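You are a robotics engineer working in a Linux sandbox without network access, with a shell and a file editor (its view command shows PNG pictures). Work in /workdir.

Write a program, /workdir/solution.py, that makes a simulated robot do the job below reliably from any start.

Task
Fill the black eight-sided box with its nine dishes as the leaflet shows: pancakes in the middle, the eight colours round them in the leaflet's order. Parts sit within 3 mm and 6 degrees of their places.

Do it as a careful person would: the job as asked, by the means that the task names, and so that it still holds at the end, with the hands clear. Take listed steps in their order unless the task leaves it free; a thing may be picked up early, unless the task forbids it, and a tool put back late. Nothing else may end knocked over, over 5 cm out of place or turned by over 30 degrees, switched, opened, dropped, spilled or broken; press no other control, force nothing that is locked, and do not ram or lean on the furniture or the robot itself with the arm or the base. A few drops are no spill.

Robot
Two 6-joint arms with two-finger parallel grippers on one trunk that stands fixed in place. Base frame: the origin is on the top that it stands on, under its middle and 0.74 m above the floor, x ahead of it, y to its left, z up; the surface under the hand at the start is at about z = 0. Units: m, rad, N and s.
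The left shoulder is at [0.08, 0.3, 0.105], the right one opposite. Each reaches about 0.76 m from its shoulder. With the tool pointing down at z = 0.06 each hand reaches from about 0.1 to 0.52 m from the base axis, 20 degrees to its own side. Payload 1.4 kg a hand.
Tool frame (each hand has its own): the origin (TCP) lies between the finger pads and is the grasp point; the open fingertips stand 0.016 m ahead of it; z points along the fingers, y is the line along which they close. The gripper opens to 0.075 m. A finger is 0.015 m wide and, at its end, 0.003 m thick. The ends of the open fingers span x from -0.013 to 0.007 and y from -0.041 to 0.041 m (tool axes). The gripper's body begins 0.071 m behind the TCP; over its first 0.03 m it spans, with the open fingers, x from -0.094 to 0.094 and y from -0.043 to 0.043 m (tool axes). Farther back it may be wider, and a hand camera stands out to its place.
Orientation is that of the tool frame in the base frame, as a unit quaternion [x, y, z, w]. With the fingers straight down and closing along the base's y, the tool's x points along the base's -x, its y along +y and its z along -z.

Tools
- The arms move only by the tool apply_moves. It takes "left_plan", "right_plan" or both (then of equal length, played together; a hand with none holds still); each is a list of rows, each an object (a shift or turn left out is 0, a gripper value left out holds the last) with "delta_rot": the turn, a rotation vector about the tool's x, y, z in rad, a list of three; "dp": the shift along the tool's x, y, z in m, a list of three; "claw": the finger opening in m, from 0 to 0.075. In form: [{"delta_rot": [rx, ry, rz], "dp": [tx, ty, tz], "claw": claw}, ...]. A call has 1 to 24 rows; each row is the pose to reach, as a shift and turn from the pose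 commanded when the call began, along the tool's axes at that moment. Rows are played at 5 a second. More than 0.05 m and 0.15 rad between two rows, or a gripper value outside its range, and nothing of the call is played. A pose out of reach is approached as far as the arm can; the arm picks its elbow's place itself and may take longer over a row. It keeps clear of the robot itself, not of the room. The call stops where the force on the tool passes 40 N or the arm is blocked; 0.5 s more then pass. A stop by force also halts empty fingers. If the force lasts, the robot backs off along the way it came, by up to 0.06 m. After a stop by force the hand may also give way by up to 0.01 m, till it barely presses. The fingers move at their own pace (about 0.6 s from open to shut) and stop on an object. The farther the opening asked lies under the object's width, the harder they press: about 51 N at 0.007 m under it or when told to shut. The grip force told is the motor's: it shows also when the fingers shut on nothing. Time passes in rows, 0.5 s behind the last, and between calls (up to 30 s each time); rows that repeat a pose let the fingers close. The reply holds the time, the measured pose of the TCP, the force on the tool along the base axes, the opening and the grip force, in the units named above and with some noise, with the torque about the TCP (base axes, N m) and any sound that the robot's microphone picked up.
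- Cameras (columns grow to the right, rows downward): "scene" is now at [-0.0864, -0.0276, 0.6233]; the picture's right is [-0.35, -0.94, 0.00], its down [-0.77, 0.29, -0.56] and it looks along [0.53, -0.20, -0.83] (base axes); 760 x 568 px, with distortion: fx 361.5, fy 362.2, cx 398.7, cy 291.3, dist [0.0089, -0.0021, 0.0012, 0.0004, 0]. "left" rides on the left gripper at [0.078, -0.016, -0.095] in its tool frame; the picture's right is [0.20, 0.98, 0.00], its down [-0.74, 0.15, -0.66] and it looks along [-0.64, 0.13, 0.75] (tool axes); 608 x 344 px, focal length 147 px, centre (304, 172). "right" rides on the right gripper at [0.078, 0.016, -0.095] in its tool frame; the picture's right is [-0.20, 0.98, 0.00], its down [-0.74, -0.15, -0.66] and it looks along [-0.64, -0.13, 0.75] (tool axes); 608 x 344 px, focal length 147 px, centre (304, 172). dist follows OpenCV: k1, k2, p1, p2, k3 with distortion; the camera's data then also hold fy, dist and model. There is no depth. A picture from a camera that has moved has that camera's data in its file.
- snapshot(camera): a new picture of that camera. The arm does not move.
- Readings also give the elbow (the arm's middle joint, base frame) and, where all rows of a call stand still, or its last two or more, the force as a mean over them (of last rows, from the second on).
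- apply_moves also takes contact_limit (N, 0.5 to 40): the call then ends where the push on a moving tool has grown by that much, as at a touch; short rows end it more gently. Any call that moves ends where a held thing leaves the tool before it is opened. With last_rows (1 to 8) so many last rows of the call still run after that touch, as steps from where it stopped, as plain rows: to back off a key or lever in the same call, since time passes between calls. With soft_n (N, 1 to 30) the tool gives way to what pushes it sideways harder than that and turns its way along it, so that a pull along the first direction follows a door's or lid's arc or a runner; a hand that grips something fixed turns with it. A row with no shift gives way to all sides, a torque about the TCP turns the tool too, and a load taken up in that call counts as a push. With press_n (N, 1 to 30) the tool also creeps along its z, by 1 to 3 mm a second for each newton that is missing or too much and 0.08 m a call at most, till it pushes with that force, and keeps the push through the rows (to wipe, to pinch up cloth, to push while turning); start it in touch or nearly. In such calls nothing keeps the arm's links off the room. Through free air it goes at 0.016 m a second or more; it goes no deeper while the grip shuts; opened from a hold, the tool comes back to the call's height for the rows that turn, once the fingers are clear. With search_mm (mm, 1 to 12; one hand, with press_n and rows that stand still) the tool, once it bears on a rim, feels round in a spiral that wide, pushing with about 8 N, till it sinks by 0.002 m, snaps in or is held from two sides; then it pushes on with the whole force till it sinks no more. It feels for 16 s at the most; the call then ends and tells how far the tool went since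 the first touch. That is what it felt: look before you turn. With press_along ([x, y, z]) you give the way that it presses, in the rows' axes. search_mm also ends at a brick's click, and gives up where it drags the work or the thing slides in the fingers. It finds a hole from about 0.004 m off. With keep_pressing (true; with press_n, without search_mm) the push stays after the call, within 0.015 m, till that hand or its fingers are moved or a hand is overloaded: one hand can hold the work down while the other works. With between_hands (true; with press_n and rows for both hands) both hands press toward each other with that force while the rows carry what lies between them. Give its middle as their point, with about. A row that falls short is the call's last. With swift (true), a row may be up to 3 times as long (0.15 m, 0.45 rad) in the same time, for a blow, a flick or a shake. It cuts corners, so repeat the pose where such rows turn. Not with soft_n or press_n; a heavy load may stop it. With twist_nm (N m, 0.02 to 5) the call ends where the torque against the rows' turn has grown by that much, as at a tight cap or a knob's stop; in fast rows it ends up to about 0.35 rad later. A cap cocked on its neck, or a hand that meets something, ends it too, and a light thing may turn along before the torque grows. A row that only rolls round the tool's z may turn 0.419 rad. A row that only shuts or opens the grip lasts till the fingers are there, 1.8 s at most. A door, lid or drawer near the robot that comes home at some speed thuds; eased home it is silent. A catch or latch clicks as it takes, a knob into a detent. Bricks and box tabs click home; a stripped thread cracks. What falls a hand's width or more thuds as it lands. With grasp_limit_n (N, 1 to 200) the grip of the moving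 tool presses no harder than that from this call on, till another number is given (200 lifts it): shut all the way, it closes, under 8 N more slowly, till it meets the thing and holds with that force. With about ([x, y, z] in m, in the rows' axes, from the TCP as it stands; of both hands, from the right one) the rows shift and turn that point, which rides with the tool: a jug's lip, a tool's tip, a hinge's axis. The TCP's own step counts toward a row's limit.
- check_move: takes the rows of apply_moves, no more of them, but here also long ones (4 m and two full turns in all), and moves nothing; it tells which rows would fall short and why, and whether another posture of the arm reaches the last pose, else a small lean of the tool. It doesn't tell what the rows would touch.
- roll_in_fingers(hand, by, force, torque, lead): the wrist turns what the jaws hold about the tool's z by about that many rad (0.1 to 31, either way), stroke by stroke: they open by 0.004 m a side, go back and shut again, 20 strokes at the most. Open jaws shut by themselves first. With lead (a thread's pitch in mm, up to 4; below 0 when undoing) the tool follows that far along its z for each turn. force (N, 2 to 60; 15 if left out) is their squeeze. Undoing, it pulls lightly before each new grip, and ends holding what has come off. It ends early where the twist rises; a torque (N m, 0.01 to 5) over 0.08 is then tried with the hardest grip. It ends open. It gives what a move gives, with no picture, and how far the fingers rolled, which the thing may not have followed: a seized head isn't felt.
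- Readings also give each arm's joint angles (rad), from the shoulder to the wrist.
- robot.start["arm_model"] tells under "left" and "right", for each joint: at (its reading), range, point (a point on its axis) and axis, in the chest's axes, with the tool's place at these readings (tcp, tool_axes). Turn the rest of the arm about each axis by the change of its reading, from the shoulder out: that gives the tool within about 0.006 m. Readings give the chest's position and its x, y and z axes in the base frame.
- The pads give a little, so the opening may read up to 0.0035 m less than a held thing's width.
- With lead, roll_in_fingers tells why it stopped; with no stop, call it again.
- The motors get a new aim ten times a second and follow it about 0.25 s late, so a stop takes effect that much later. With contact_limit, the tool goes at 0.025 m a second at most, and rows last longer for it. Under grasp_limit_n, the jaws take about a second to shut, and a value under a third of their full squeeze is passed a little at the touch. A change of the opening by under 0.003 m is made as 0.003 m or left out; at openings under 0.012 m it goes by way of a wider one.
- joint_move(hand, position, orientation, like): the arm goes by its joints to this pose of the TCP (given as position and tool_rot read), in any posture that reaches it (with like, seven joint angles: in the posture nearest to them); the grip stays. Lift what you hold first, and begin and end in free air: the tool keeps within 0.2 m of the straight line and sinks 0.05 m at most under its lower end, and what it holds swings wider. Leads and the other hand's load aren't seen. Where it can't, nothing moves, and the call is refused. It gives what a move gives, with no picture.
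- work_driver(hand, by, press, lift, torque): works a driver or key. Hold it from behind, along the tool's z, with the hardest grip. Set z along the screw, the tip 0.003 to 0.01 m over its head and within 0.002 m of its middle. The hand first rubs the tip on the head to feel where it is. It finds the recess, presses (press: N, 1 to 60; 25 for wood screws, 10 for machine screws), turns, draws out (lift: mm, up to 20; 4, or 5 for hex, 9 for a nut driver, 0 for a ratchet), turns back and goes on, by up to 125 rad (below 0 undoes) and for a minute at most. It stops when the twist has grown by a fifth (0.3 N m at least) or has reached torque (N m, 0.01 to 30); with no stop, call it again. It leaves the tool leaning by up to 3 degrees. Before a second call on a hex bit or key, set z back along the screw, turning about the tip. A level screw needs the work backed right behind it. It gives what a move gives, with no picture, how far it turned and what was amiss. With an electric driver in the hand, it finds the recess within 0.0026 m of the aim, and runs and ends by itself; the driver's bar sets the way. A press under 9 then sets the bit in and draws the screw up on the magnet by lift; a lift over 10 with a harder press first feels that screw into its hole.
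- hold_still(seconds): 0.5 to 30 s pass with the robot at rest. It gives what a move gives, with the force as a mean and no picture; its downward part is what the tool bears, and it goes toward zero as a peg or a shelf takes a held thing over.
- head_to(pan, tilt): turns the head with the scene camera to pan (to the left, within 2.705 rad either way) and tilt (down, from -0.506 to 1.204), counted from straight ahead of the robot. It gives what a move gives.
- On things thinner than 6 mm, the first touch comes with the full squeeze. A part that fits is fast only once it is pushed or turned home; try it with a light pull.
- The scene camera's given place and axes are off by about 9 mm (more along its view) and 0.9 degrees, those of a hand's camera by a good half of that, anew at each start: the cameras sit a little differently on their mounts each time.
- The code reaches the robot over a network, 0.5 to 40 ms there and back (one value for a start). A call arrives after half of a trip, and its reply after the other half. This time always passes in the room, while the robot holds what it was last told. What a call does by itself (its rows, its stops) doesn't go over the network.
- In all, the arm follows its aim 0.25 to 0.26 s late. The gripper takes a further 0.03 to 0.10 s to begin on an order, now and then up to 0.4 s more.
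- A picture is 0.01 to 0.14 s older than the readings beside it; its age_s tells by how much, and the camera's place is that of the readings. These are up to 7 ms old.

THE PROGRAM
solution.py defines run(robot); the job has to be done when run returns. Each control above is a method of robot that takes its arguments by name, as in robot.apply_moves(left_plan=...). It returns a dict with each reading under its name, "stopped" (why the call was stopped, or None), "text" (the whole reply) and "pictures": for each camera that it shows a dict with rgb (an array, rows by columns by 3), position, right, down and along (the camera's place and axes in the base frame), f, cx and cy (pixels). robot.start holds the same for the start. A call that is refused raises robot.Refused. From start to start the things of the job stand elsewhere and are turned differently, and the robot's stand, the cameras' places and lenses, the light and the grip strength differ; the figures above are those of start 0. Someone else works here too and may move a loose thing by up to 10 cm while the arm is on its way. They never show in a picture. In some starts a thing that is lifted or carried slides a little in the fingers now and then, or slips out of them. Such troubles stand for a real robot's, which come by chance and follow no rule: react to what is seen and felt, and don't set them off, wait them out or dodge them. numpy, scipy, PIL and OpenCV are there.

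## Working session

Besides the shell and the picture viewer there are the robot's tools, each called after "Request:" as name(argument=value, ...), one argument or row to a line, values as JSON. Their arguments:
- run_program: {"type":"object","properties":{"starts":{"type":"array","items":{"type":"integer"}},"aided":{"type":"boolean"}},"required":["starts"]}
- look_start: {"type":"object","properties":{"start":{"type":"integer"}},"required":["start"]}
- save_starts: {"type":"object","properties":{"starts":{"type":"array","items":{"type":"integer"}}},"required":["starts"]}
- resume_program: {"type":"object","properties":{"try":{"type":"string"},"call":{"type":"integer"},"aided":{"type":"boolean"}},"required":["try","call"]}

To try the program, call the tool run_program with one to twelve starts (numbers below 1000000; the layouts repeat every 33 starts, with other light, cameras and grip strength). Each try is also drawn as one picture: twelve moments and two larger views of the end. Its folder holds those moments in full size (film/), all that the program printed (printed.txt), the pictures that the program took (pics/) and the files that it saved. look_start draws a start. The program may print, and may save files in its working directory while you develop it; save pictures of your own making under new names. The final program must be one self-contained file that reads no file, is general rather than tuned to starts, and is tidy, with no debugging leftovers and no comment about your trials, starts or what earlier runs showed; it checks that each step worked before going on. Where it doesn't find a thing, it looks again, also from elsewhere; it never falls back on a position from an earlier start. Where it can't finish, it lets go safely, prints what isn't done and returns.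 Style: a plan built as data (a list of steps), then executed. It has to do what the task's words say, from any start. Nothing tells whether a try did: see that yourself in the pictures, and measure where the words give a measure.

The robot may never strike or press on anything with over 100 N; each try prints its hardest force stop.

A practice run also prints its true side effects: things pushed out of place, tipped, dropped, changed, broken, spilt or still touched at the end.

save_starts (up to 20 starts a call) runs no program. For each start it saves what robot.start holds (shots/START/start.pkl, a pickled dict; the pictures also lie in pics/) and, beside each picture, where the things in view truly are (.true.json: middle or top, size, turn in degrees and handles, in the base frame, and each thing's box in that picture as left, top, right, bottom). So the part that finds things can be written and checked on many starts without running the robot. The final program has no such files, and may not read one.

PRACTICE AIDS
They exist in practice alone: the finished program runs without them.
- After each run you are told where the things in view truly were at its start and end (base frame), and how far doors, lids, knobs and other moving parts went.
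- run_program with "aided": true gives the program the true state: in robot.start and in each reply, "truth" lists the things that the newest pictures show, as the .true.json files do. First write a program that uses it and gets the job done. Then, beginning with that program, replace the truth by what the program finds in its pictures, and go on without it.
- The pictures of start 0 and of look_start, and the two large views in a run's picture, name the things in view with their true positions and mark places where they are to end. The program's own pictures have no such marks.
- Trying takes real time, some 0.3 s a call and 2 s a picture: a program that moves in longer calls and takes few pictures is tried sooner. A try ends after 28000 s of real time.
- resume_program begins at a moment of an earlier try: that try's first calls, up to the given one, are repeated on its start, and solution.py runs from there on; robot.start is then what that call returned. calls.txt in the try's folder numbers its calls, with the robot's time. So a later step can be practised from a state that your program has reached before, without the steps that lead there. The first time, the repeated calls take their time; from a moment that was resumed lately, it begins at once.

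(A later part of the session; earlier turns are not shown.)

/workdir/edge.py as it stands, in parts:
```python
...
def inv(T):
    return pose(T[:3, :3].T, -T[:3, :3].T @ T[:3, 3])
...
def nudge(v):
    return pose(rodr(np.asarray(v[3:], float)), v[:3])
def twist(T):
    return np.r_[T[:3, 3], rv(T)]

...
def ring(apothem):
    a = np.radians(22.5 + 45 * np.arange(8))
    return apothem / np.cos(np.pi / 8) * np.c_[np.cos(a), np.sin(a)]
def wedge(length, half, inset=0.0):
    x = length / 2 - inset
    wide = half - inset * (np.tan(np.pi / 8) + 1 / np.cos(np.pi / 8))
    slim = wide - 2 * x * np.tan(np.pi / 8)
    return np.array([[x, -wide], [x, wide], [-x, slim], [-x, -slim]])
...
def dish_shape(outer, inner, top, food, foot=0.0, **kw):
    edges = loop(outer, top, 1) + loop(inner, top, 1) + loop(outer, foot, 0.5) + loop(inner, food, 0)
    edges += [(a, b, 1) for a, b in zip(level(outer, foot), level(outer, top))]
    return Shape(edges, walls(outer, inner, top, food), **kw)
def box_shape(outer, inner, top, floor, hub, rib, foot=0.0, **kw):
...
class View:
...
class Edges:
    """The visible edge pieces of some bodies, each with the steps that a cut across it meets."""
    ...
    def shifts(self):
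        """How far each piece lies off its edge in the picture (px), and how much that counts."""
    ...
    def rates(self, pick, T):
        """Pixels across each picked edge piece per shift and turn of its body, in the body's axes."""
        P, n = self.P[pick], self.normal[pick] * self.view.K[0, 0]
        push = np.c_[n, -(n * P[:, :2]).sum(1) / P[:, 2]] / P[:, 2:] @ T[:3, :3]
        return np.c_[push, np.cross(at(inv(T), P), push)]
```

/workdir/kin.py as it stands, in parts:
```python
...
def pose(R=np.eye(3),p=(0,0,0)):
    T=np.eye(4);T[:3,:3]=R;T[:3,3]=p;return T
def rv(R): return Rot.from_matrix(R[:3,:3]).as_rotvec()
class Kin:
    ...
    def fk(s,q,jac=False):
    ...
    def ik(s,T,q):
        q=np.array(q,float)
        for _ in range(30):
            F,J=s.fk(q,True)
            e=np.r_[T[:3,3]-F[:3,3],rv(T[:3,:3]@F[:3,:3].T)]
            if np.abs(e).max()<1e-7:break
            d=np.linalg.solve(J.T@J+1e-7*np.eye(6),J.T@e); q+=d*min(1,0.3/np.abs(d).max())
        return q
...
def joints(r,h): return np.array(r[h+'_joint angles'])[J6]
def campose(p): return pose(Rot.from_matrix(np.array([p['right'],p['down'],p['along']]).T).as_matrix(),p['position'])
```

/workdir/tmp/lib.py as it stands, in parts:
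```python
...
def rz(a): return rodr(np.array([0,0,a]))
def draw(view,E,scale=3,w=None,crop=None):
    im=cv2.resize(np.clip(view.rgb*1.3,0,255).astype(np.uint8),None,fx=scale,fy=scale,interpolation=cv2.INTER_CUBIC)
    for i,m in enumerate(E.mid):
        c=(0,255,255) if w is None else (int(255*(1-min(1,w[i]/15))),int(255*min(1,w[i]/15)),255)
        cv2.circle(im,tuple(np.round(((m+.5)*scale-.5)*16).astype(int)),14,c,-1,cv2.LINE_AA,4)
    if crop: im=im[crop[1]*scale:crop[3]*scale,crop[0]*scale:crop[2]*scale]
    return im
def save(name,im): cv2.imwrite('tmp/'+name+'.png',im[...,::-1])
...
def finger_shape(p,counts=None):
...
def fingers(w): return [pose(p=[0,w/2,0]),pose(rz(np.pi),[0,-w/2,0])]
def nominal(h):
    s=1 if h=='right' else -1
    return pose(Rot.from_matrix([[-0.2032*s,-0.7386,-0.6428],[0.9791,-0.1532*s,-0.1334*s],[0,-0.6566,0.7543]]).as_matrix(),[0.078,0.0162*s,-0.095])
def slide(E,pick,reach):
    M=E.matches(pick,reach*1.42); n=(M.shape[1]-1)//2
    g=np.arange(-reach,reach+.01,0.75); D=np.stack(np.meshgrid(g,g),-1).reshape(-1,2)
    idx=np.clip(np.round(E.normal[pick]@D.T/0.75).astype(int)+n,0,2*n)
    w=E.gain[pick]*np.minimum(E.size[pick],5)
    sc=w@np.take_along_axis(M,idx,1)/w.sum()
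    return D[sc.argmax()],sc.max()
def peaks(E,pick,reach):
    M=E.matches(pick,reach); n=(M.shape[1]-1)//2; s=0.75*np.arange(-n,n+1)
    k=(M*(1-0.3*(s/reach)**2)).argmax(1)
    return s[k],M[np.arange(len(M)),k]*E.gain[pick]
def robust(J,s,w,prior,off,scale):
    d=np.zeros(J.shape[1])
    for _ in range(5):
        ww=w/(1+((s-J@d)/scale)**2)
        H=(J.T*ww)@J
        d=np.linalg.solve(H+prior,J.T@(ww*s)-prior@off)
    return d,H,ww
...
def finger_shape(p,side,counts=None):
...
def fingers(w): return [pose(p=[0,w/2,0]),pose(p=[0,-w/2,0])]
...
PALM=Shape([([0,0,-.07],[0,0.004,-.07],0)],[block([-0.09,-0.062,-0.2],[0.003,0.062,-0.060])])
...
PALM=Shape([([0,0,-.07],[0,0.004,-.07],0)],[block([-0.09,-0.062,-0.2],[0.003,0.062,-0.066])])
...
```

```bash
cd /workdir && cat >> tmp/lib.py <<'EOF'
FP=np.load('tmp/fp.npy')
FING={h:[finger_shape(FP,s,None,(s>0)==(h=='right')) for s in (1,-1)] for h in ('left','right')}
def hand_bodies(h,Tt,w): return [(f,Tt@T) for f,T in zip(FING[h],fingers(w))]+[(PALM,Tt)]
def fit_mount(h,pics):
    m=np.zeros(6);prior=np.diag(1/np.array([.004,.004,.006]+[.006]*3)**2)
    for it in range(12):
        Tt=nudge(m)@inv(nominal(h));Js=[];ss=[];ws=[]
        for v,w in pics:
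            E=Edges(v,hand_bodies(h,Tt,w));pk=E.owner<2;Js.append(E.rates(pk,np.eye(4)))
            if it==0: d,sc=slide(E,pk,12);s=E.normal@d;wt=np.ones(len(s))*.3;scale=5
            elif it<6: s,wt=peaks(E,pk,[0,6,5,4,3,2][it]);scale=[0,3,2,1.5,1,1][it]
            else: s,wt=E.shifts();scale=0.4
            ss.append(s);ws.append(wt/np.sqrt(len(pics))/3)
        m+=robust(np.vstack(Js),np.hstack(ss),np.hstack(ws),prior,m,scale)[0]
    return inv(nudge(m)@inv(nominal(h)))
def fit_body(v,S,T,others,reach,sig,about_cam=False):
    T0=T.copy()
    for it in range(12):
        E=Edges(v,[(S,T)]+others); pk=E.owner==0
        if pk.sum()<20: return T0,0,None
        J=E.rates(pk,T)
        if it==0: d,sc=slide(E,pk,reach); s=E.normal[pk]@d; w=np.ones(len(s));scale=5
        elif it<6: s,w=peaks(E,pk,[0,9,6,4,3,2][it]);scale=[0,3,2,1.5,1,1][it]
        else: s,w=E.shifts();s=s[pk];w=w[pk];scale=0.4
        d,H,ww=robust(J,s,w,np.diag(1/np.array(sig)**2),twist(inv(T0)@T),scale)
        T=T@nudge(d)
    g=E.gain[pk]==1
    return T,np.mean(((np.abs(s)<0.6)&(w>2))[g]),H
EOF
cat > tmp/t7.py <<'EOF'
exec(open('/workdir/tmp/lib.py').read())
out={}
box=box_shape(0.095,0.089,0.029,0.005,0.029,0.006)
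for run in ['runs/005_start2','runs/005_start6']:
    L=pickle.load(open(run+'/log.pkl','rb'))
    M={h:fit_mount(h,[(View(e['pic']),e['r'][h+'_width']) for e in L if e['kind']=='pic' and e['h']==h and e['cam']==h and e['tag']!='rep' and e['r'][h+'_width']>0.01][-12:]) for h in ('left','right')}
    t=[x for x in L[0]['start']['truth'] if 'box' in x['name']][0];B=pose(rz(np.radians(t['yaw'])),t['centre'][:2]+[0])
    res=[]
    P=[e for e in L if e['kind']=='pic' and e['cam']=='right']
    P=P[:22]+[e for e in P if e['tag']=='rep']
    for e in P:
        v=View(e['pic']);Tr=campose(e['pic'])@inv(nominal('right'));best=(None,-1)
        for k in range(6):
            rng=np.random.default_rng(k)
            C=Tr@nudge(np.r_[0,0,0,rng.normal(0,.04,3)]*(k>0))@M['right']
            T,q,H=fit_body(v,box,inv(C)@B,hand_bodies('right',inv(M['right']),e['r']['right_width']),30,[.02]*3+[.05]*3)
            if q>best[1]: best=(T,q)
            if k>=1 and best[1]>0.6: break
        Tt=B@inv(best[0])@inv(M['right'])
        res.append((Tr,Tt,best[1]))
        if len(res)%3==0 or e['tag']=='rep' and len(res)<30: print(e['tag'],'%.2f'%best[1],(Tt[:3,3]-Tr[:3,3])*1e3,rv(Tt@inv(Tr))*1e3)
    out[run]=(M,res)
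    print([round(r[2],2) for r in res])
pickle.dump(out,open('tmp/boxfit.pkl','wb'))
EOF
time python3 tmp/t7.py | sed 's/np.float64//g'
```

```text
view 0.54 [1.06 6.07 2.02] [ 47.54 -45.3  -40.82]
view 0.59 [-6.16  9.9   2.58] [ 52.92 -72.17 -38.08]
view 0.59 [-22.28  -0.66  23.09] [ 116.92 -103.24  -43.29]
view 0.73 [-0.68  7.3   3.77] [ 34.48 -76.83 -41.82]
view 0.65 [11.48 -1.74  5.97] [ 55.11  -8.31 -51.41]
view 0.60 [-8.81 10.48  2.5 ] [ 65.9  -56.39 -42.04]
view 0.69 [-1.45  7.38  0.25] [ 35.76 -78.73 -43.73]
rep 0.75 [-3.81 10.16  1.62] [ 44.95 -80.22 -39.73]
rep 0.70 [-3.52  9.95  1.71] [ 40.98 -77.07 -42.92]
rep 0.73 [-3.94 10.27  1.64] [ 45.4  -76.26 -40.42]
rep 0.76 [-3.36  8.99  1.31] [ 44.62 -78.8  -42.33]
rep 0.73 [-3.81  9.68  1.93] [ 45.04 -78.11 -39.98]
rep 0.79 [-3.81  9.48  1.03] [ 43.71 -78.9  -37.69]
rep 0.74 [-2.9   8.83  1.8 ] [ 44.19 -76.73 -41.98]
rep 0.72 [-3.18  9.24  1.4 ] [ 44.36 -79.28 -41.52]
rep 0.72 [-2.43  8.81  1.21] [ 37.51 -81.72 -46.51]
rep 0.76 [-3.28 10.81  0.76] [ 33.6  -79.2  -40.82]
[(0.75), (0.55), (0.54), (0.73), (0.55), (0.59), (0.89), (0.58), (0.59), (0.62), (0.73), (0.73), (0.6), (0.85), (0.65), (0.72), (0.77), (0.6), (0.74), (0.72), (0.69), (0.66), (0.75), (0.7), (0.73), (0.76), (0.73), (0.79), (0.74), (0.72), (0.73), (0.71), (0.72), (0.73), (0.74), (0.76), (0.73), (0.63)]
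view 0.53 [-3.48 -2.59  2.85] [ 17.46 -14.65 -61.75]
view 0.62 [-2.14 -2.56  3.27] [ -5.04 -19.04 -57.86]
view 0.63 [-5.09  0.01  2.13] [ -8.   -46.86 -52.67]
view 0.74 [0.8  0.18 2.08] [-18.41 -23.71 -58.08]
view 0.59 [-5.02 -2.81  3.36] [  4.17 -31.5  -57.46]
view 0.62 [-2.37 -0.18  2.78] [ -2.33 -25.61 -59.4 ]
view 0.68 [-3.27 -3.36  2.93] [  0.72 -19.96 -56.31]
rep 0.61 [-0.77  1.65  2.35] [-14.65 -21.1  -55.17]
rep 0.61 [0.29 0.54 2.28] [-14.27 -22.51 -58.86]
rep 0.60 [0.01 0.68 2.25] [-15.16 -22.97 -60.27]
rep 0.61 [-0.16  0.2   2.47] [-15.78 -22.71 -60.3 ]
rep 0.61 [-0.87  1.39  2.51] [-12.57 -21.85 -55.53]
rep 0.59 [-0.92  1.79  2.35] [-12.46 -22.55 -56.02]
rep 0.59 [-0.17  0.6   2.36] [-14.76 -22.53 -59.1 ]
rep 0.60 [-0.68  1.45  2.38] [-14.55 -25.13 -53.81]
rep 0.66 [-1.69  1.61  2.45] [-12.57 -30.74 -53.66]
rep 0.68 [-0.69  0.16  2.85] [-11.02 -27.81 -59.57]
[(0.84), (0.7), (0.53), (0.79), (0.67), (0.62), (0.72), (0.59), (0.63), (0.57), (0.59), (0.74), (0.67), (0.81), (0.59), (0.63), (0.6), (0.62), (0.8), (0.76), (0.68), (0.73), (0.61), (0.61), (0.6), (0.61), (0.61), (0.59), (0.59), (0.6), (0.68), (0.71), (0.66), (0.7), (0.65), (0.68), (0.66), (0.69)]
real	1m0.197s
user	1m30.098s
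sys	0m1.210s
```

```bash
cd /workdir && cat > tmp/t8.py <<'EOF'
exec(open('/workdir/tmp/lib.py').read())
out=pickle.load(open('tmp/boxfit.pkl','rb'))
# shape parameters: box outer, inner, top, floor, hub, rib, foot | wedge length, half, top, wall, food, foot | cup apothem, wall, top, food, tray z
p=np.array([95,89,29,5,29,6,0, 55,34,33,3,24,0, 27.5,3,47,35,5.])*1e-3;p0=p.copy()
sig=np.array([.05,3,3,3,3,3,1, 1,1,1,1,.01,1, 1,1,1,.01,.3])*1e-3
def shapes(p,c=[None]*3):
    return [box_shape(*p[:7],counts=c[0]),dish_shape(wedge(p[7],p[8]),wedge(p[7],p[8],p[10]),p[9],p[11],p[12],counts=c[1]),dish_shape(ring(p[13]),ring(p[13]-p[14]),p[15],p[16],p[12],counts=c[2])]
cnt=[s.counts for s in shapes(p)]
pics=[];bodies={}
for run,(M,res) in out.items():
    L=pickle.load(open(run+'/log.pkl','rb'));K=Kin(L[0]['start'],'right')
    th=[x for x in L[0]['start']['truth'] if 'box' in x['name'] or x['name'].endswith(' dish')]
    bodies[run]=[[0 if 'box' in t['name'] else 2 if 'panc' in t['name'] else 1,pose(rz(np.radians(t['yaw']+90)),t['centre'][:2]+[0 if 'box' in t['name'] else 0.005])] for t in th]
    P=[e for e in L if e['kind']=='pic' and e['cam']=='right' and e['tag']=='view']+[e for e in L if e['kind']=='pic' and e['tag']=='rep']
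    A=[];b=[]
    for e,(Tr,Tt,q) in zip(P[:22]+P[44:],res):
        J=K.fk(joints(e['r'],'right'),True)[1];W=np.array([1,1,1,.2,.2,.2])
        if q>0.62 or e['tag']=='rep': A.append(J*W[:,None]);b.append(W*np.r_[Tt[:3,3]-Tr[:3,3],rv(Tt@inv(Tr))])
    off=np.linalg.lstsq(np.vstack(A),np.hstack(b),rcond=None)[0];print('offsets',off*1e3,'rms',np.std(np.vstack(A)@off-np.hstack(b))*1e3)
    for e in P:
        Tr=campose(e['pic'])@inv(nominal('right'));q=K.ik(Tr,joints(e['r'],'right'))
        pics.append(dict(run=run,v=View(e['pic']),C=K.fk(q+off)@M['right'],q=q,qc=e['qc'],tag=e['tag'],hb=hand_bodies('right',inv(M['right']),e['r']['right_width'])))
runs=list(bodies);NB=10;n=len(p)+len(runs)*NB*3
for it in range(16):
    S=shapes(p,cnt);SS=[shapes(p+1e-5*e,cnt) for e in np.eye(len(p))]
    dP=[np.stack([(s[k].ends.mean(1)-S[k].ends.mean(1))/1e-5 for s in SS],-1) for k in range(3)]
    dP[1][:,2,17]=1;dP[2][:,2,17]=1
    HH=np.diag(np.r_[1/sig**2,np.tile([1/.001**2,1/.001**2,1/.02**2],len(runs)*NB)]);bb=np.r_[-(p-p0)/sig**2,np.zeros(n-len(p))];keep=[];res=[]
    for pc in pics:
        B=bodies[pc['run']];Ci=inv(pc['C']);E=Edges(pc['v'],[(S[k],Ci@T) for k,T in B]+pc['hb']);pk=E.owner<NB
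        J=E.rates(pk,np.eye(4));G=np.zeros((pk.sum(),n));o=len(p)+runs.index(pc['run'])*NB*3
        for i,(k,T) in enumerate(B):
            m=E.owner==i
            if m.any():
                Jb=E.rates(m,Ci@T);G[m[pk],o+3*i:o+3*i+3]=Jb[:,[0,1,5]];G[m[pk],:len(p)]=np.einsum('ij,ijk->ik',Jb[:,:3],dP[k][E.index[m]])
        if it==0: d,sc=slide(E,pk,9);s=E.normal[pk]@d;wt=np.ones(len(s));scale=5
        elif it<6: s,wt=peaks(E,pk,[0,6,5,4,3,2][it]);scale=[0,3,2,1.5,1,1][it]
        else: s,wt=E.shifts();s=s[pk];wt=wt[pk];scale=0.4
        prior=np.diag(1/np.array([.003]*3+[.02]*3)**2)
        d,H,ww=robust(J,s,wt,prior,np.zeros(6),scale)
        Hi=np.linalg.inv(H+prior);X=(J.T*ww)@G
        HH+=(G.T*ww)@G-X.T@Hi@X;bb+=G.T@(ww*(s-J@d));keep.append((d,Hi@X));pc['E']=E;pc['H']=H
        res+=[(B[o_][0],S[B[o_][0]].edge_of[i],a,b,z) for o_,i,a,b,z in zip(E.owner[pk],E.index[pk],s-J@d,wt,E.P[pk,2])]
        pc['good']=np.mean((np.abs(s)<0.6)&(wt>2))
    dp=np.linalg.solve(HH,bb) if it>3 else np.zeros(n)
    p+=dp[:len(p)]
    for ri,run in enumerate(runs):
        for i,b in enumerate(bodies[run]):
            x=dp[len(p)+(ri*NB+i)*3:][:3];b[1]=b[1]@nudge([x[0],x[1],0,0,0,x[2]])
            if b[0]: b[1][2,3]=p[17]
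    for pc,(d,G) in zip(pics,keep): pc['C']=pc['C']@inv(nudge(d-G@dp))
    if it%3==0: print(it,p*1e3)
res=np.array(res)
for k,names in enumerate([dict(out=range(8),inn=range(8,16),foot=range(16,24),floor=range(24,32),rib=range(32,64)),dict(out=range(4),inn=range(4,8),foot=range(8,12),vert=range(16,20))]):
    for nm,r in names.items():
        m=(res[:,0]==k)&np.isin(res[:,1],list(r))&(np.abs(res[:,2])<1)
        print(k,nm,[('%.2f+-%.2f w%.0f'%(np.average(res[mm,2],weights=res[mm,3]),np.sqrt(np.average(res[mm,2]**2,weights=res[mm,3])),res[mm,3].mean())) for mm in [m&(res[:,4]<.13),m&(res[:,4]>.13)&(res[:,4]<.2),m&(res[:,4]>.2)]])
print('good',np.array([pc['good'] for pc in pics]))
pickle.dump((p,bodies,[{k:v for k,v in pc.items() if k not in('v','E','hb')} for pc in pics]),open('tmp/ba.pkl','wb'))
ims=[draw(pc['E'].view,pc['E'],3,pc['E'].shifts()[1],(150,0,470,220)) for pc in [pics[3],pics[24],pics[65],pics[98]]]
save('a',np.vstack([np.hstack(ims[:2]),np.hstack(ims[2:])]))
EOF
export OMP_NUM_THREADS=1; time python3 tmp/t8.py
```

```text
offsets [ 21.29 -68.19  61.59 -74.93   2.31  63.97] rms 2.564508699443115
offsets [  8.5  -18.67   8.64  -5.79  23.19  64.96] rms 1.0379918584086332
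0 [95.  89.  29.   5.  29.   6.   0.  55.  34.  33.   3.  24.   0.  27.5  3.  47.  35.   5. ]
3 [95.  89.  29.   5.  29.   6.   0.  55.  34.  33.   3.  24.   0.  27.5  3.  47.  35.   5. ]
6 [94.96 87.97 28.33  8.06 29.    6.   -0.7  55.21 33.97 32.5   3.07 24.    2.29 27.87  3.4  46.39 35.    5.11]
9 [95.   87.42 27.76  8.78 29.    6.   -0.17 55.28 34.01 32.13  3.13 24.    2.35 28.01  3.52 46.06 35.    5.05]
12 [95.   87.25 27.55  8.85 29.    6.   -0.19 55.3  34.02 31.99  3.16 24.    2.27 28.04  3.58 45.91 35.    5.01]
15 [95.   87.21 27.5   8.88 29.    6.   -0.19 55.3  34.03 31.97  3.18 24.    2.26 28.05  3.61 45.88 35.    5.01]
0 out ['0.04+-0.20 w30', '-0.01+-0.17 w29', '0.01+-0.22 w18']
0 inn ['-0.00+-0.39 w13', '-0.05+-0.39 w11', '-0.09+-0.26 w12']
0 foot ['-0.07+-0.22 w7', '-0.00+-0.27 w9', '-0.06+-0.32 w6']
0 floor ['-0.12+-0.33 w4', '-0.05+-0.27 w4', '0.06+-0.21 w4']Traceback (most recent call last):
  File "/workdir/tmp/t8.py", line 57, in <module>
    print(k,nm,[('%.2f+-%.2f w%.0f'%(np.average(res[mm,2],weights=res[mm,3]),np.sqrt(np.average(res[mm,2]**2,weights=res[mm,3])),res[mm,3].mean())) for mm in [m&(res[:,4]<.13),m&(res[:,4]>.13)&(res[:,4]<.2),m&(res[:,4]>.2)]])
                                     ~~~~~~~~~~^^^^^^^^^^^^^^^^^^^^^^^^^^^^^
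    raise ZeroDivisionError(
        "Weights sum to zero, can't be normalized")
ZeroDivisionError: Weights sum to zero, can't be normalized

real	0m55.437s
user	0m54.376s
sys	0m1.301s
```

View /workdir/tmp/a.png

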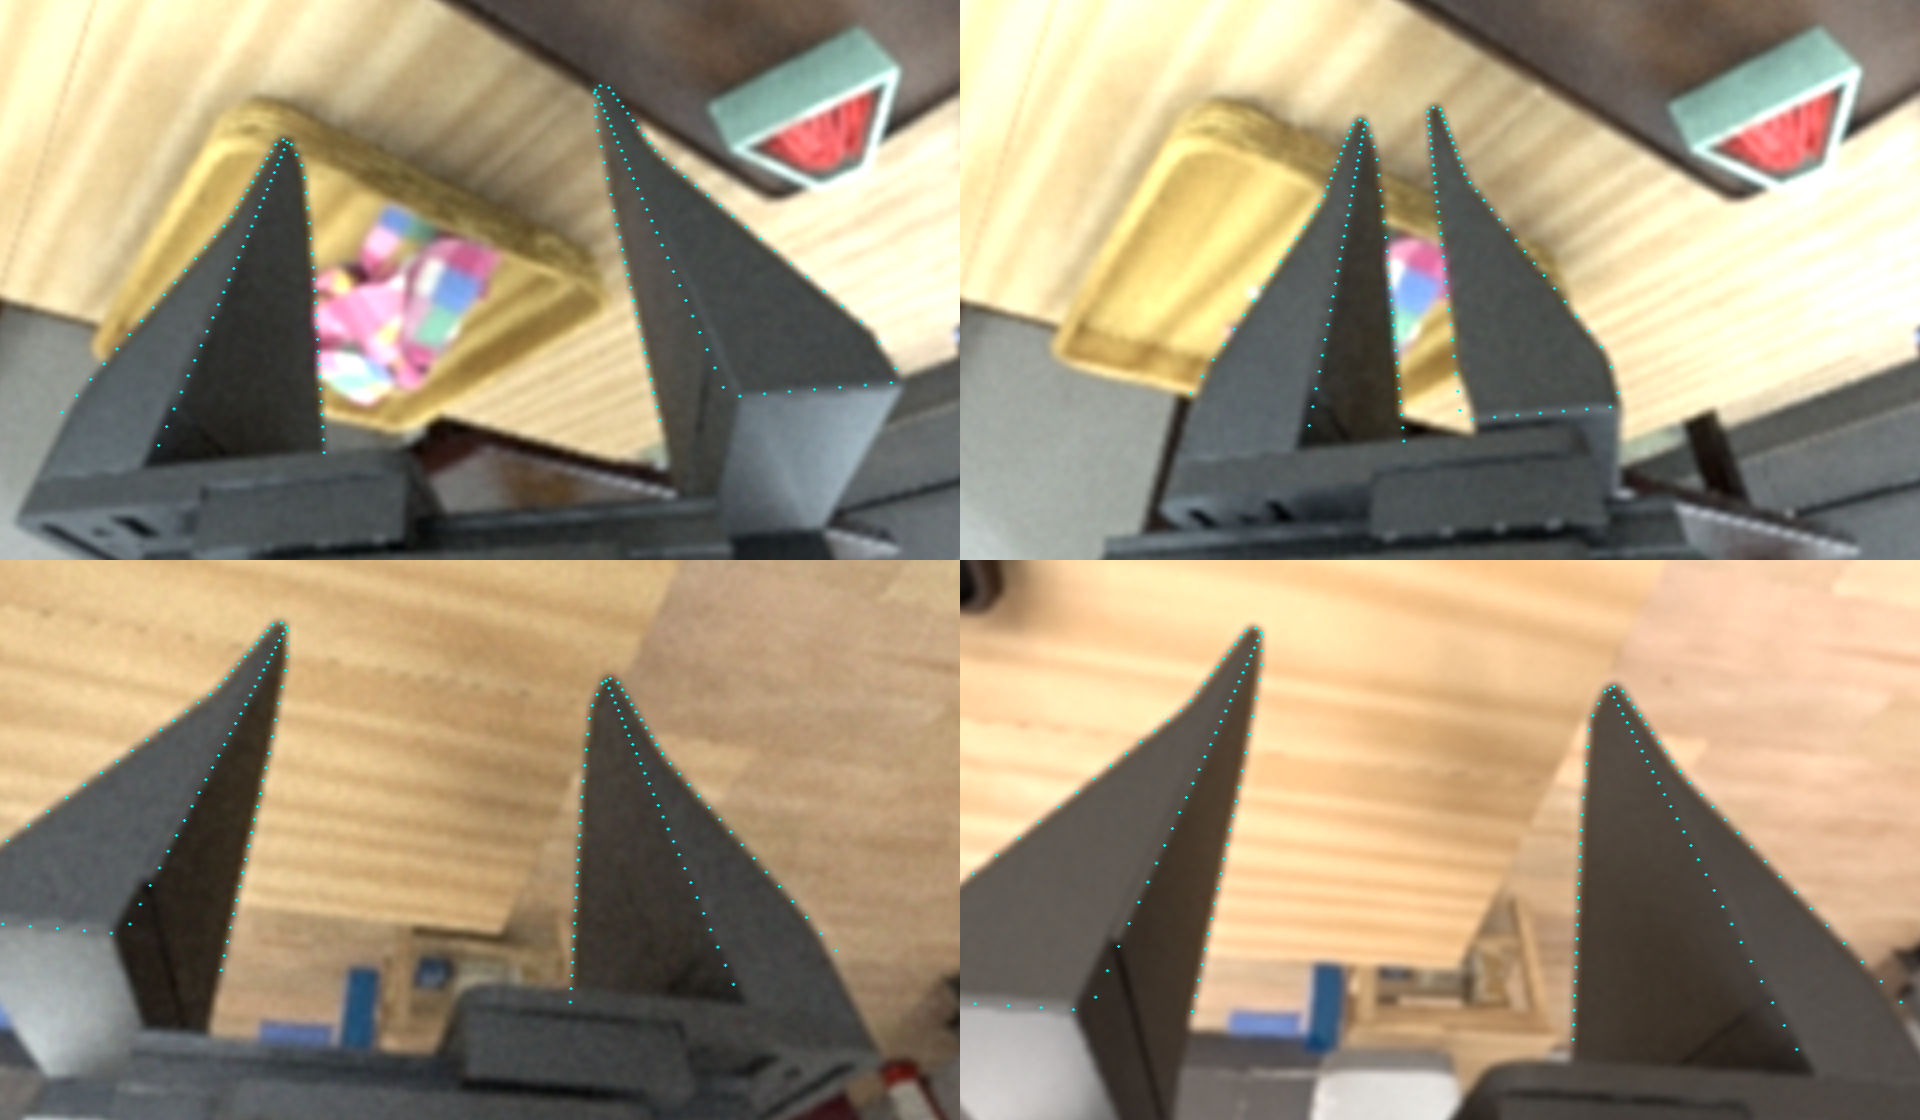

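```bash
cd /workdir && python3 - <<'EOF'
s=open('/workdir/tmp/t8.py').read()
s=s.replace("[95,89,29,5,29,6,0, 55,34,33,3,24,0, 27.5,3,47,35,5.]","[95,87.3,28,8,29,1,0, 55,34,33,3,24,2.5, 27.5,3.3,47,35,5.]")
s=s.replace("box_shape(*p[:7],counts=c[0])","box_shape(*p[:5],p[3]+p[5],p[6],counts=c[0])").replace("range(16):","range(22):")
s=s.replace("sig=np.array([.05,3,3,3,3,3,1,","sig=np.array([.05,3,3,3,3,.3,1,")
open('/workdir/tmp/t8.py','w').write(s)
EOF
export OMP_NUM_THREADS=1; time python3 tmp/t8.py
```

```text
offsets [ 21.29 -68.19  61.59 -74.93   2.31  63.97] rms 2.564508699443115
offsets [  8.5  -18.67   8.64  -5.79  23.19  64.96] rms 1.0379918584086332
0 [95.  87.3 28.   8.  29.   1.   0.  55.  34.  33.   3.  24.   2.5 27.5  3.3 47.  35.   5. ]
3 [95.  87.3 28.   8.  29.   1.   0.  55.  34.  33.   3.  24.   2.5 27.5  3.3 47.  35.   5. ]
6 [94.94 87.18 28.04  9.26 29.18  0.3  -0.2  55.18 33.96 32.67  3.09 24.    2.96 27.87  3.53 46.64 35.    4.98]
9 [94.96 87.17 27.97  9.37 29.28  0.29  0.05 55.27 34.01 32.51  3.15 24.    2.8  28.02  3.58 46.41 35.    4.93]
12 [94.97 87.16 27.97  9.39 29.34  0.34  0.09 55.3  34.02 32.49  3.18 24.    2.8  28.04  3.61 46.39 35.    4.93]
15 [94.97 87.16 28.06  9.49 29.38  0.35  0.2  55.3  34.04 32.57  3.2  24.    2.89 28.05  3.61 46.47 35.    4.95]
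18 [94.97 87.16 28.08  9.51 29.41  0.36  0.24 55.31 34.04 32.58  3.21 24.    2.92 28.04  3.59 46.48 35.    4.95]
21 [94.97 87.16 28.07  9.5  29.43  0.38  0.23 55.32 34.05 32.57  3.21 24.    2.91 28.04  3.58 46.48 35.    4.95]
0 out ['0.04+-0.21 w31', '-0.01+-0.17 w29', '0.01+-0.21 w18']
0 inn ['0.02+-0.39 w13', '-0.05+-0.40 w11', '-0.08+-0.25 w13']
0 foot ['-0.08+-0.23 w7', '0.00+-0.27 w10', '-0.07+-0.31 w6']
0 floor ['-0.11+-0.34 w4', '-0.04+-0.28 w4', '0.07+-0.22 w4']
0 rib ['0.10+-0.50 w5', '-0.02+-0.43 w5', '0.02+-0.37 w3']
1 out ['0.04+-0.23 w30', '0.05+-0.20 w26', '0.06+-0.26 w11']
1 inn ['0.05+-0.29 w27', '-0.02+-0.18 w24', '-0.00+-0.24 w11']
1 foot ['-0.01+-0.27 w8', '-0.05+-0.28 w7', '0.02+-0.29 w4']
1 vert ['-0.07+-0.42 w15', '-0.06+-0.37 w13', '-0.04+-0.34 w9']
good [0.7  0.69 0.67 0.58 0.56 0.62 0.79 0.6  0.65 0.65 0.67 0.73 0.59 0.57 0.58 0.59 0.21 0.62 0.75 0.63 0.73 0.58 0.37 0.38 0.81 0.8  0.78 0.66 0.73 0.89 0.26 0.8  0.83 0.73 0.68 0.84 0.48 0.74 0.86 0.67 0.85 0.5  0.42
 0.76 0.78 0.8  0.76 0.78 0.77 0.77 0.75 0.77 0.7  0.69 0.7  0.7  0.71 0.7  0.71 0.7  0.6  0.6  0.54 0.69 0.61 0.6  0.71 0.62 0.63 0.63 0.7  0.69 0.58 0.6  0.59 0.59 0.66 0.64 0.64 0.65 0.59 0.73 0.61 0.97 0.87 0.82
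 0.7  0.84 0.89 0.86 0.84 0.79 0.93 0.79 0.89 0.71 0.77 0.42 0.81 0.79 0.65 0.72 0.73 0.73 0.66 0.66 0.67 0.68 0.66 0.67 0.66 0.67 0.69 0.7  0.69 0.7  0.69 0.7  0.67 0.7 ]
real	1m21.472s
user	1m20.552s
sys	0m1.184s
```

View /workdir/tmp/a.png

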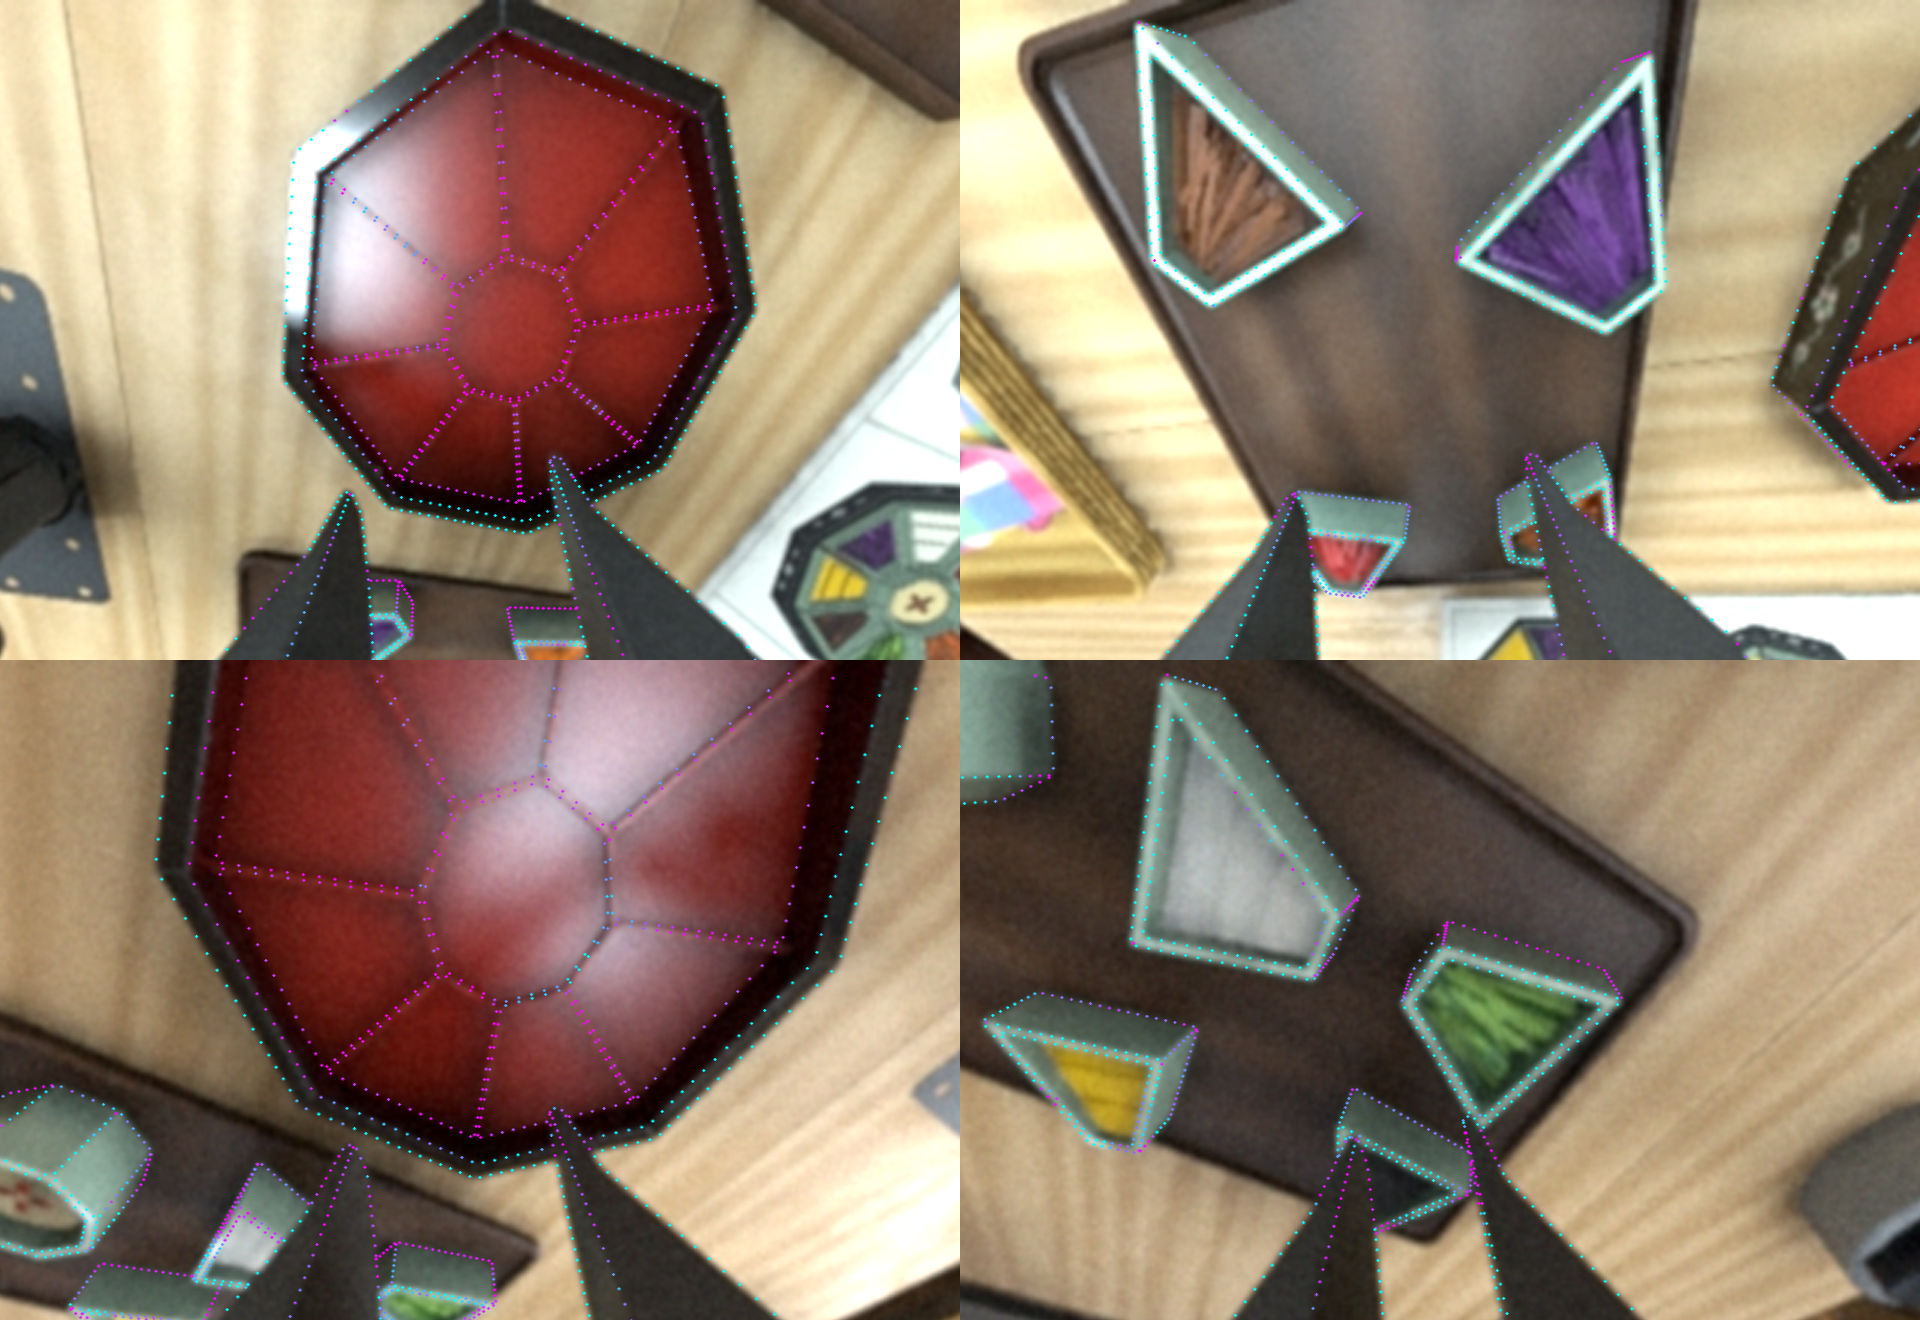

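```bash
cd /workdir
cat > tmp/t9.py <<'EOF'
exec(open('/workdir/tmp/lib.py').read())
from scipy.optimize import least_squares
p,bodies,pics=pickle.load(open('tmp/ba.pkl','rb'))
out=pickle.load(open('tmp/boxfit.pkl','rb'))
for run in out:
    L=pickle.load(open(run+'/log.pkl','rb'));K=Kin(L[0]['start'],'right');M=out[run][0]['right']
    P=[pc for pc in pics if pc['run']==run and pc['good']>0.55]
    def feats(pc,mode):
        q=pc['q'];T,J=K.fk(q,True);lag=pc['qc']-q
        a2=q[1];a3=q[1]+q[2];a4=a3+q[3]
        tau=np.array([0,np.sin(a2)*.264*2.5+np.sin(a3)*.25*1.8+np.sin(a4)*.1,np.sin(a3)*.25*1.8+np.sin(a4)*.1,np.sin(a4)*.1,0,0])
        cols=[J]
        if 'g' in mode: cols.append((J*tau)[:,1:4])
        if 'b' in mode: cols.append(J*np.tanh(lag/0.002))
        if 's' in mode: cols.append(J*(q-[0,.3,1.6,1.2,1.57,0]))
        if 'S' in mode: cols.append(J*(q-[0,.3,1.6,1.2,1.57,0])**2)
        if 'm' in mode: cols.append(np.kron(np.eye(2),T[:3,:3]))
        if 'w' in mode: cols.append(np.vstack([np.c_[np.eye(3),np.cross(np.eye(3),T[:3,3]).T],np.c_[np.zeros((3,3)),np.eye(3)]]))
        return np.hstack(cols)
    for mode in ['','w','m','wm','wmg','wmb','wms','wmgb','wmgbs','wmgbsS']:
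        off=np.zeros(6)
        for rep in range(2):
            A=[];b=[];W=np.array([1,1,1,.15,.15,.15])
            for pc in P:
                Tt=pc['C']@inv(M);Tr=K.fk(pc['q']+off)
                A.append(feats(pc,mode)*W[:,None]);b.append(W*np.r_[Tt[:3,3]-Tr[:3,3],rv(Tt@inv(Tr))])
            A=np.vstack(A);b=np.hstack(b);x=np.linalg.solve(A.T@A+np.eye(A.shape[1])*(0.0005/0.05)**2,A.T@b)
            if rep==0: off=x[:6].copy()
        r=(b-A@x).reshape(-1,6)/W
        print(mode,'rms',r.std(0)*1e3)
        if mode in('wmgbs',): print('  off',(off+x[:6])*1e3,'g',x[6:9]*1e3,'b',x[9:15]*1e3,'\n  s',x[15:21]*1e3,'m',x[21:27]*1e3,'w',x[27:]*1e3)
EOF
python3 tmp/t9.py
```

```text
 rms [2.02 6.6  3.95 4.75 6.93 2.58]
w rms [0.74 0.78 0.37 3.13 4.   2.62]
m rms [2.8  6.27 3.11 6.81 7.53 2.65]
wm rms [0.54 0.53 0.36 1.82 3.2  2.62]
wmg rms [0.54 0.52 0.34 1.63 3.28 2.62]
wmb rms [0.43 0.45 0.34 1.59 3.17 2.03]
wms rms [0.53 0.51 0.34 1.64 3.26 2.41]
wmgb rms [0.43 0.45 0.33 1.35 3.23 2.02]
wmgbs rms [0.42 0.42 0.34 1.38 3.22 2.03]
  off [  3.18  11.05  -9.15 -81.68 -13.6   31.  ] g [ 4.63 13.57 10.5 ] b [-1.78 -0.3  -0.48 -0.45 -1.22 -0.12] 
  s [ 0.96  2.84  2.28 -2.18 -0.81 -0.98] m [-1.06  0.14 -2.28  3.1  -3.92 10.59] w [-16.62  -4.7   -1.39  -2.75 -15.81  -4.29]
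wmgbsS rms [0.42 0.42 0.34 1.38 3.18 2.  ]
 rms [0.89 1.58 1.16 6.39 3.09 2.83]
w rms [0.79 0.81 0.26 2.99 3.08 2.77]
m rms [0.72 1.42 1.02 6.37 2.97 2.93]
wm rms [0.53 0.63 0.25 2.18 2.19 2.83]
wmg rms [0.52 0.63 0.26 1.95 1.97 2.83]
wmb rms [0.35 0.41 0.23 1.95 2.01 1.37]
wms rms [0.51 0.63 0.24 2.17 2.01 2.64]
wmgb rms [0.34 0.41 0.21 1.69 1.74 1.37]
wmgbs rms [0.34 0.4  0.21 1.72 1.67 1.37]
  off [ 4.52 19.94 -9.79 -4.59 14.62 42.95] g [-8.74  9.12 89.12] b [-2.65 -0.56  0.05 -0.05 -0.95 -0.89] 
  s [-0.43 10.99  2.31 -3.96 -7.1  -0.03] m [-1.13  0.61 -3.03  2.76 -3.33 14.26] w [ -1.89  -1.4   -2.99   1.85 -15.06   0.81]
wmgbsS rms [0.31 0.39 0.21 1.68 1.65 1.47]
```

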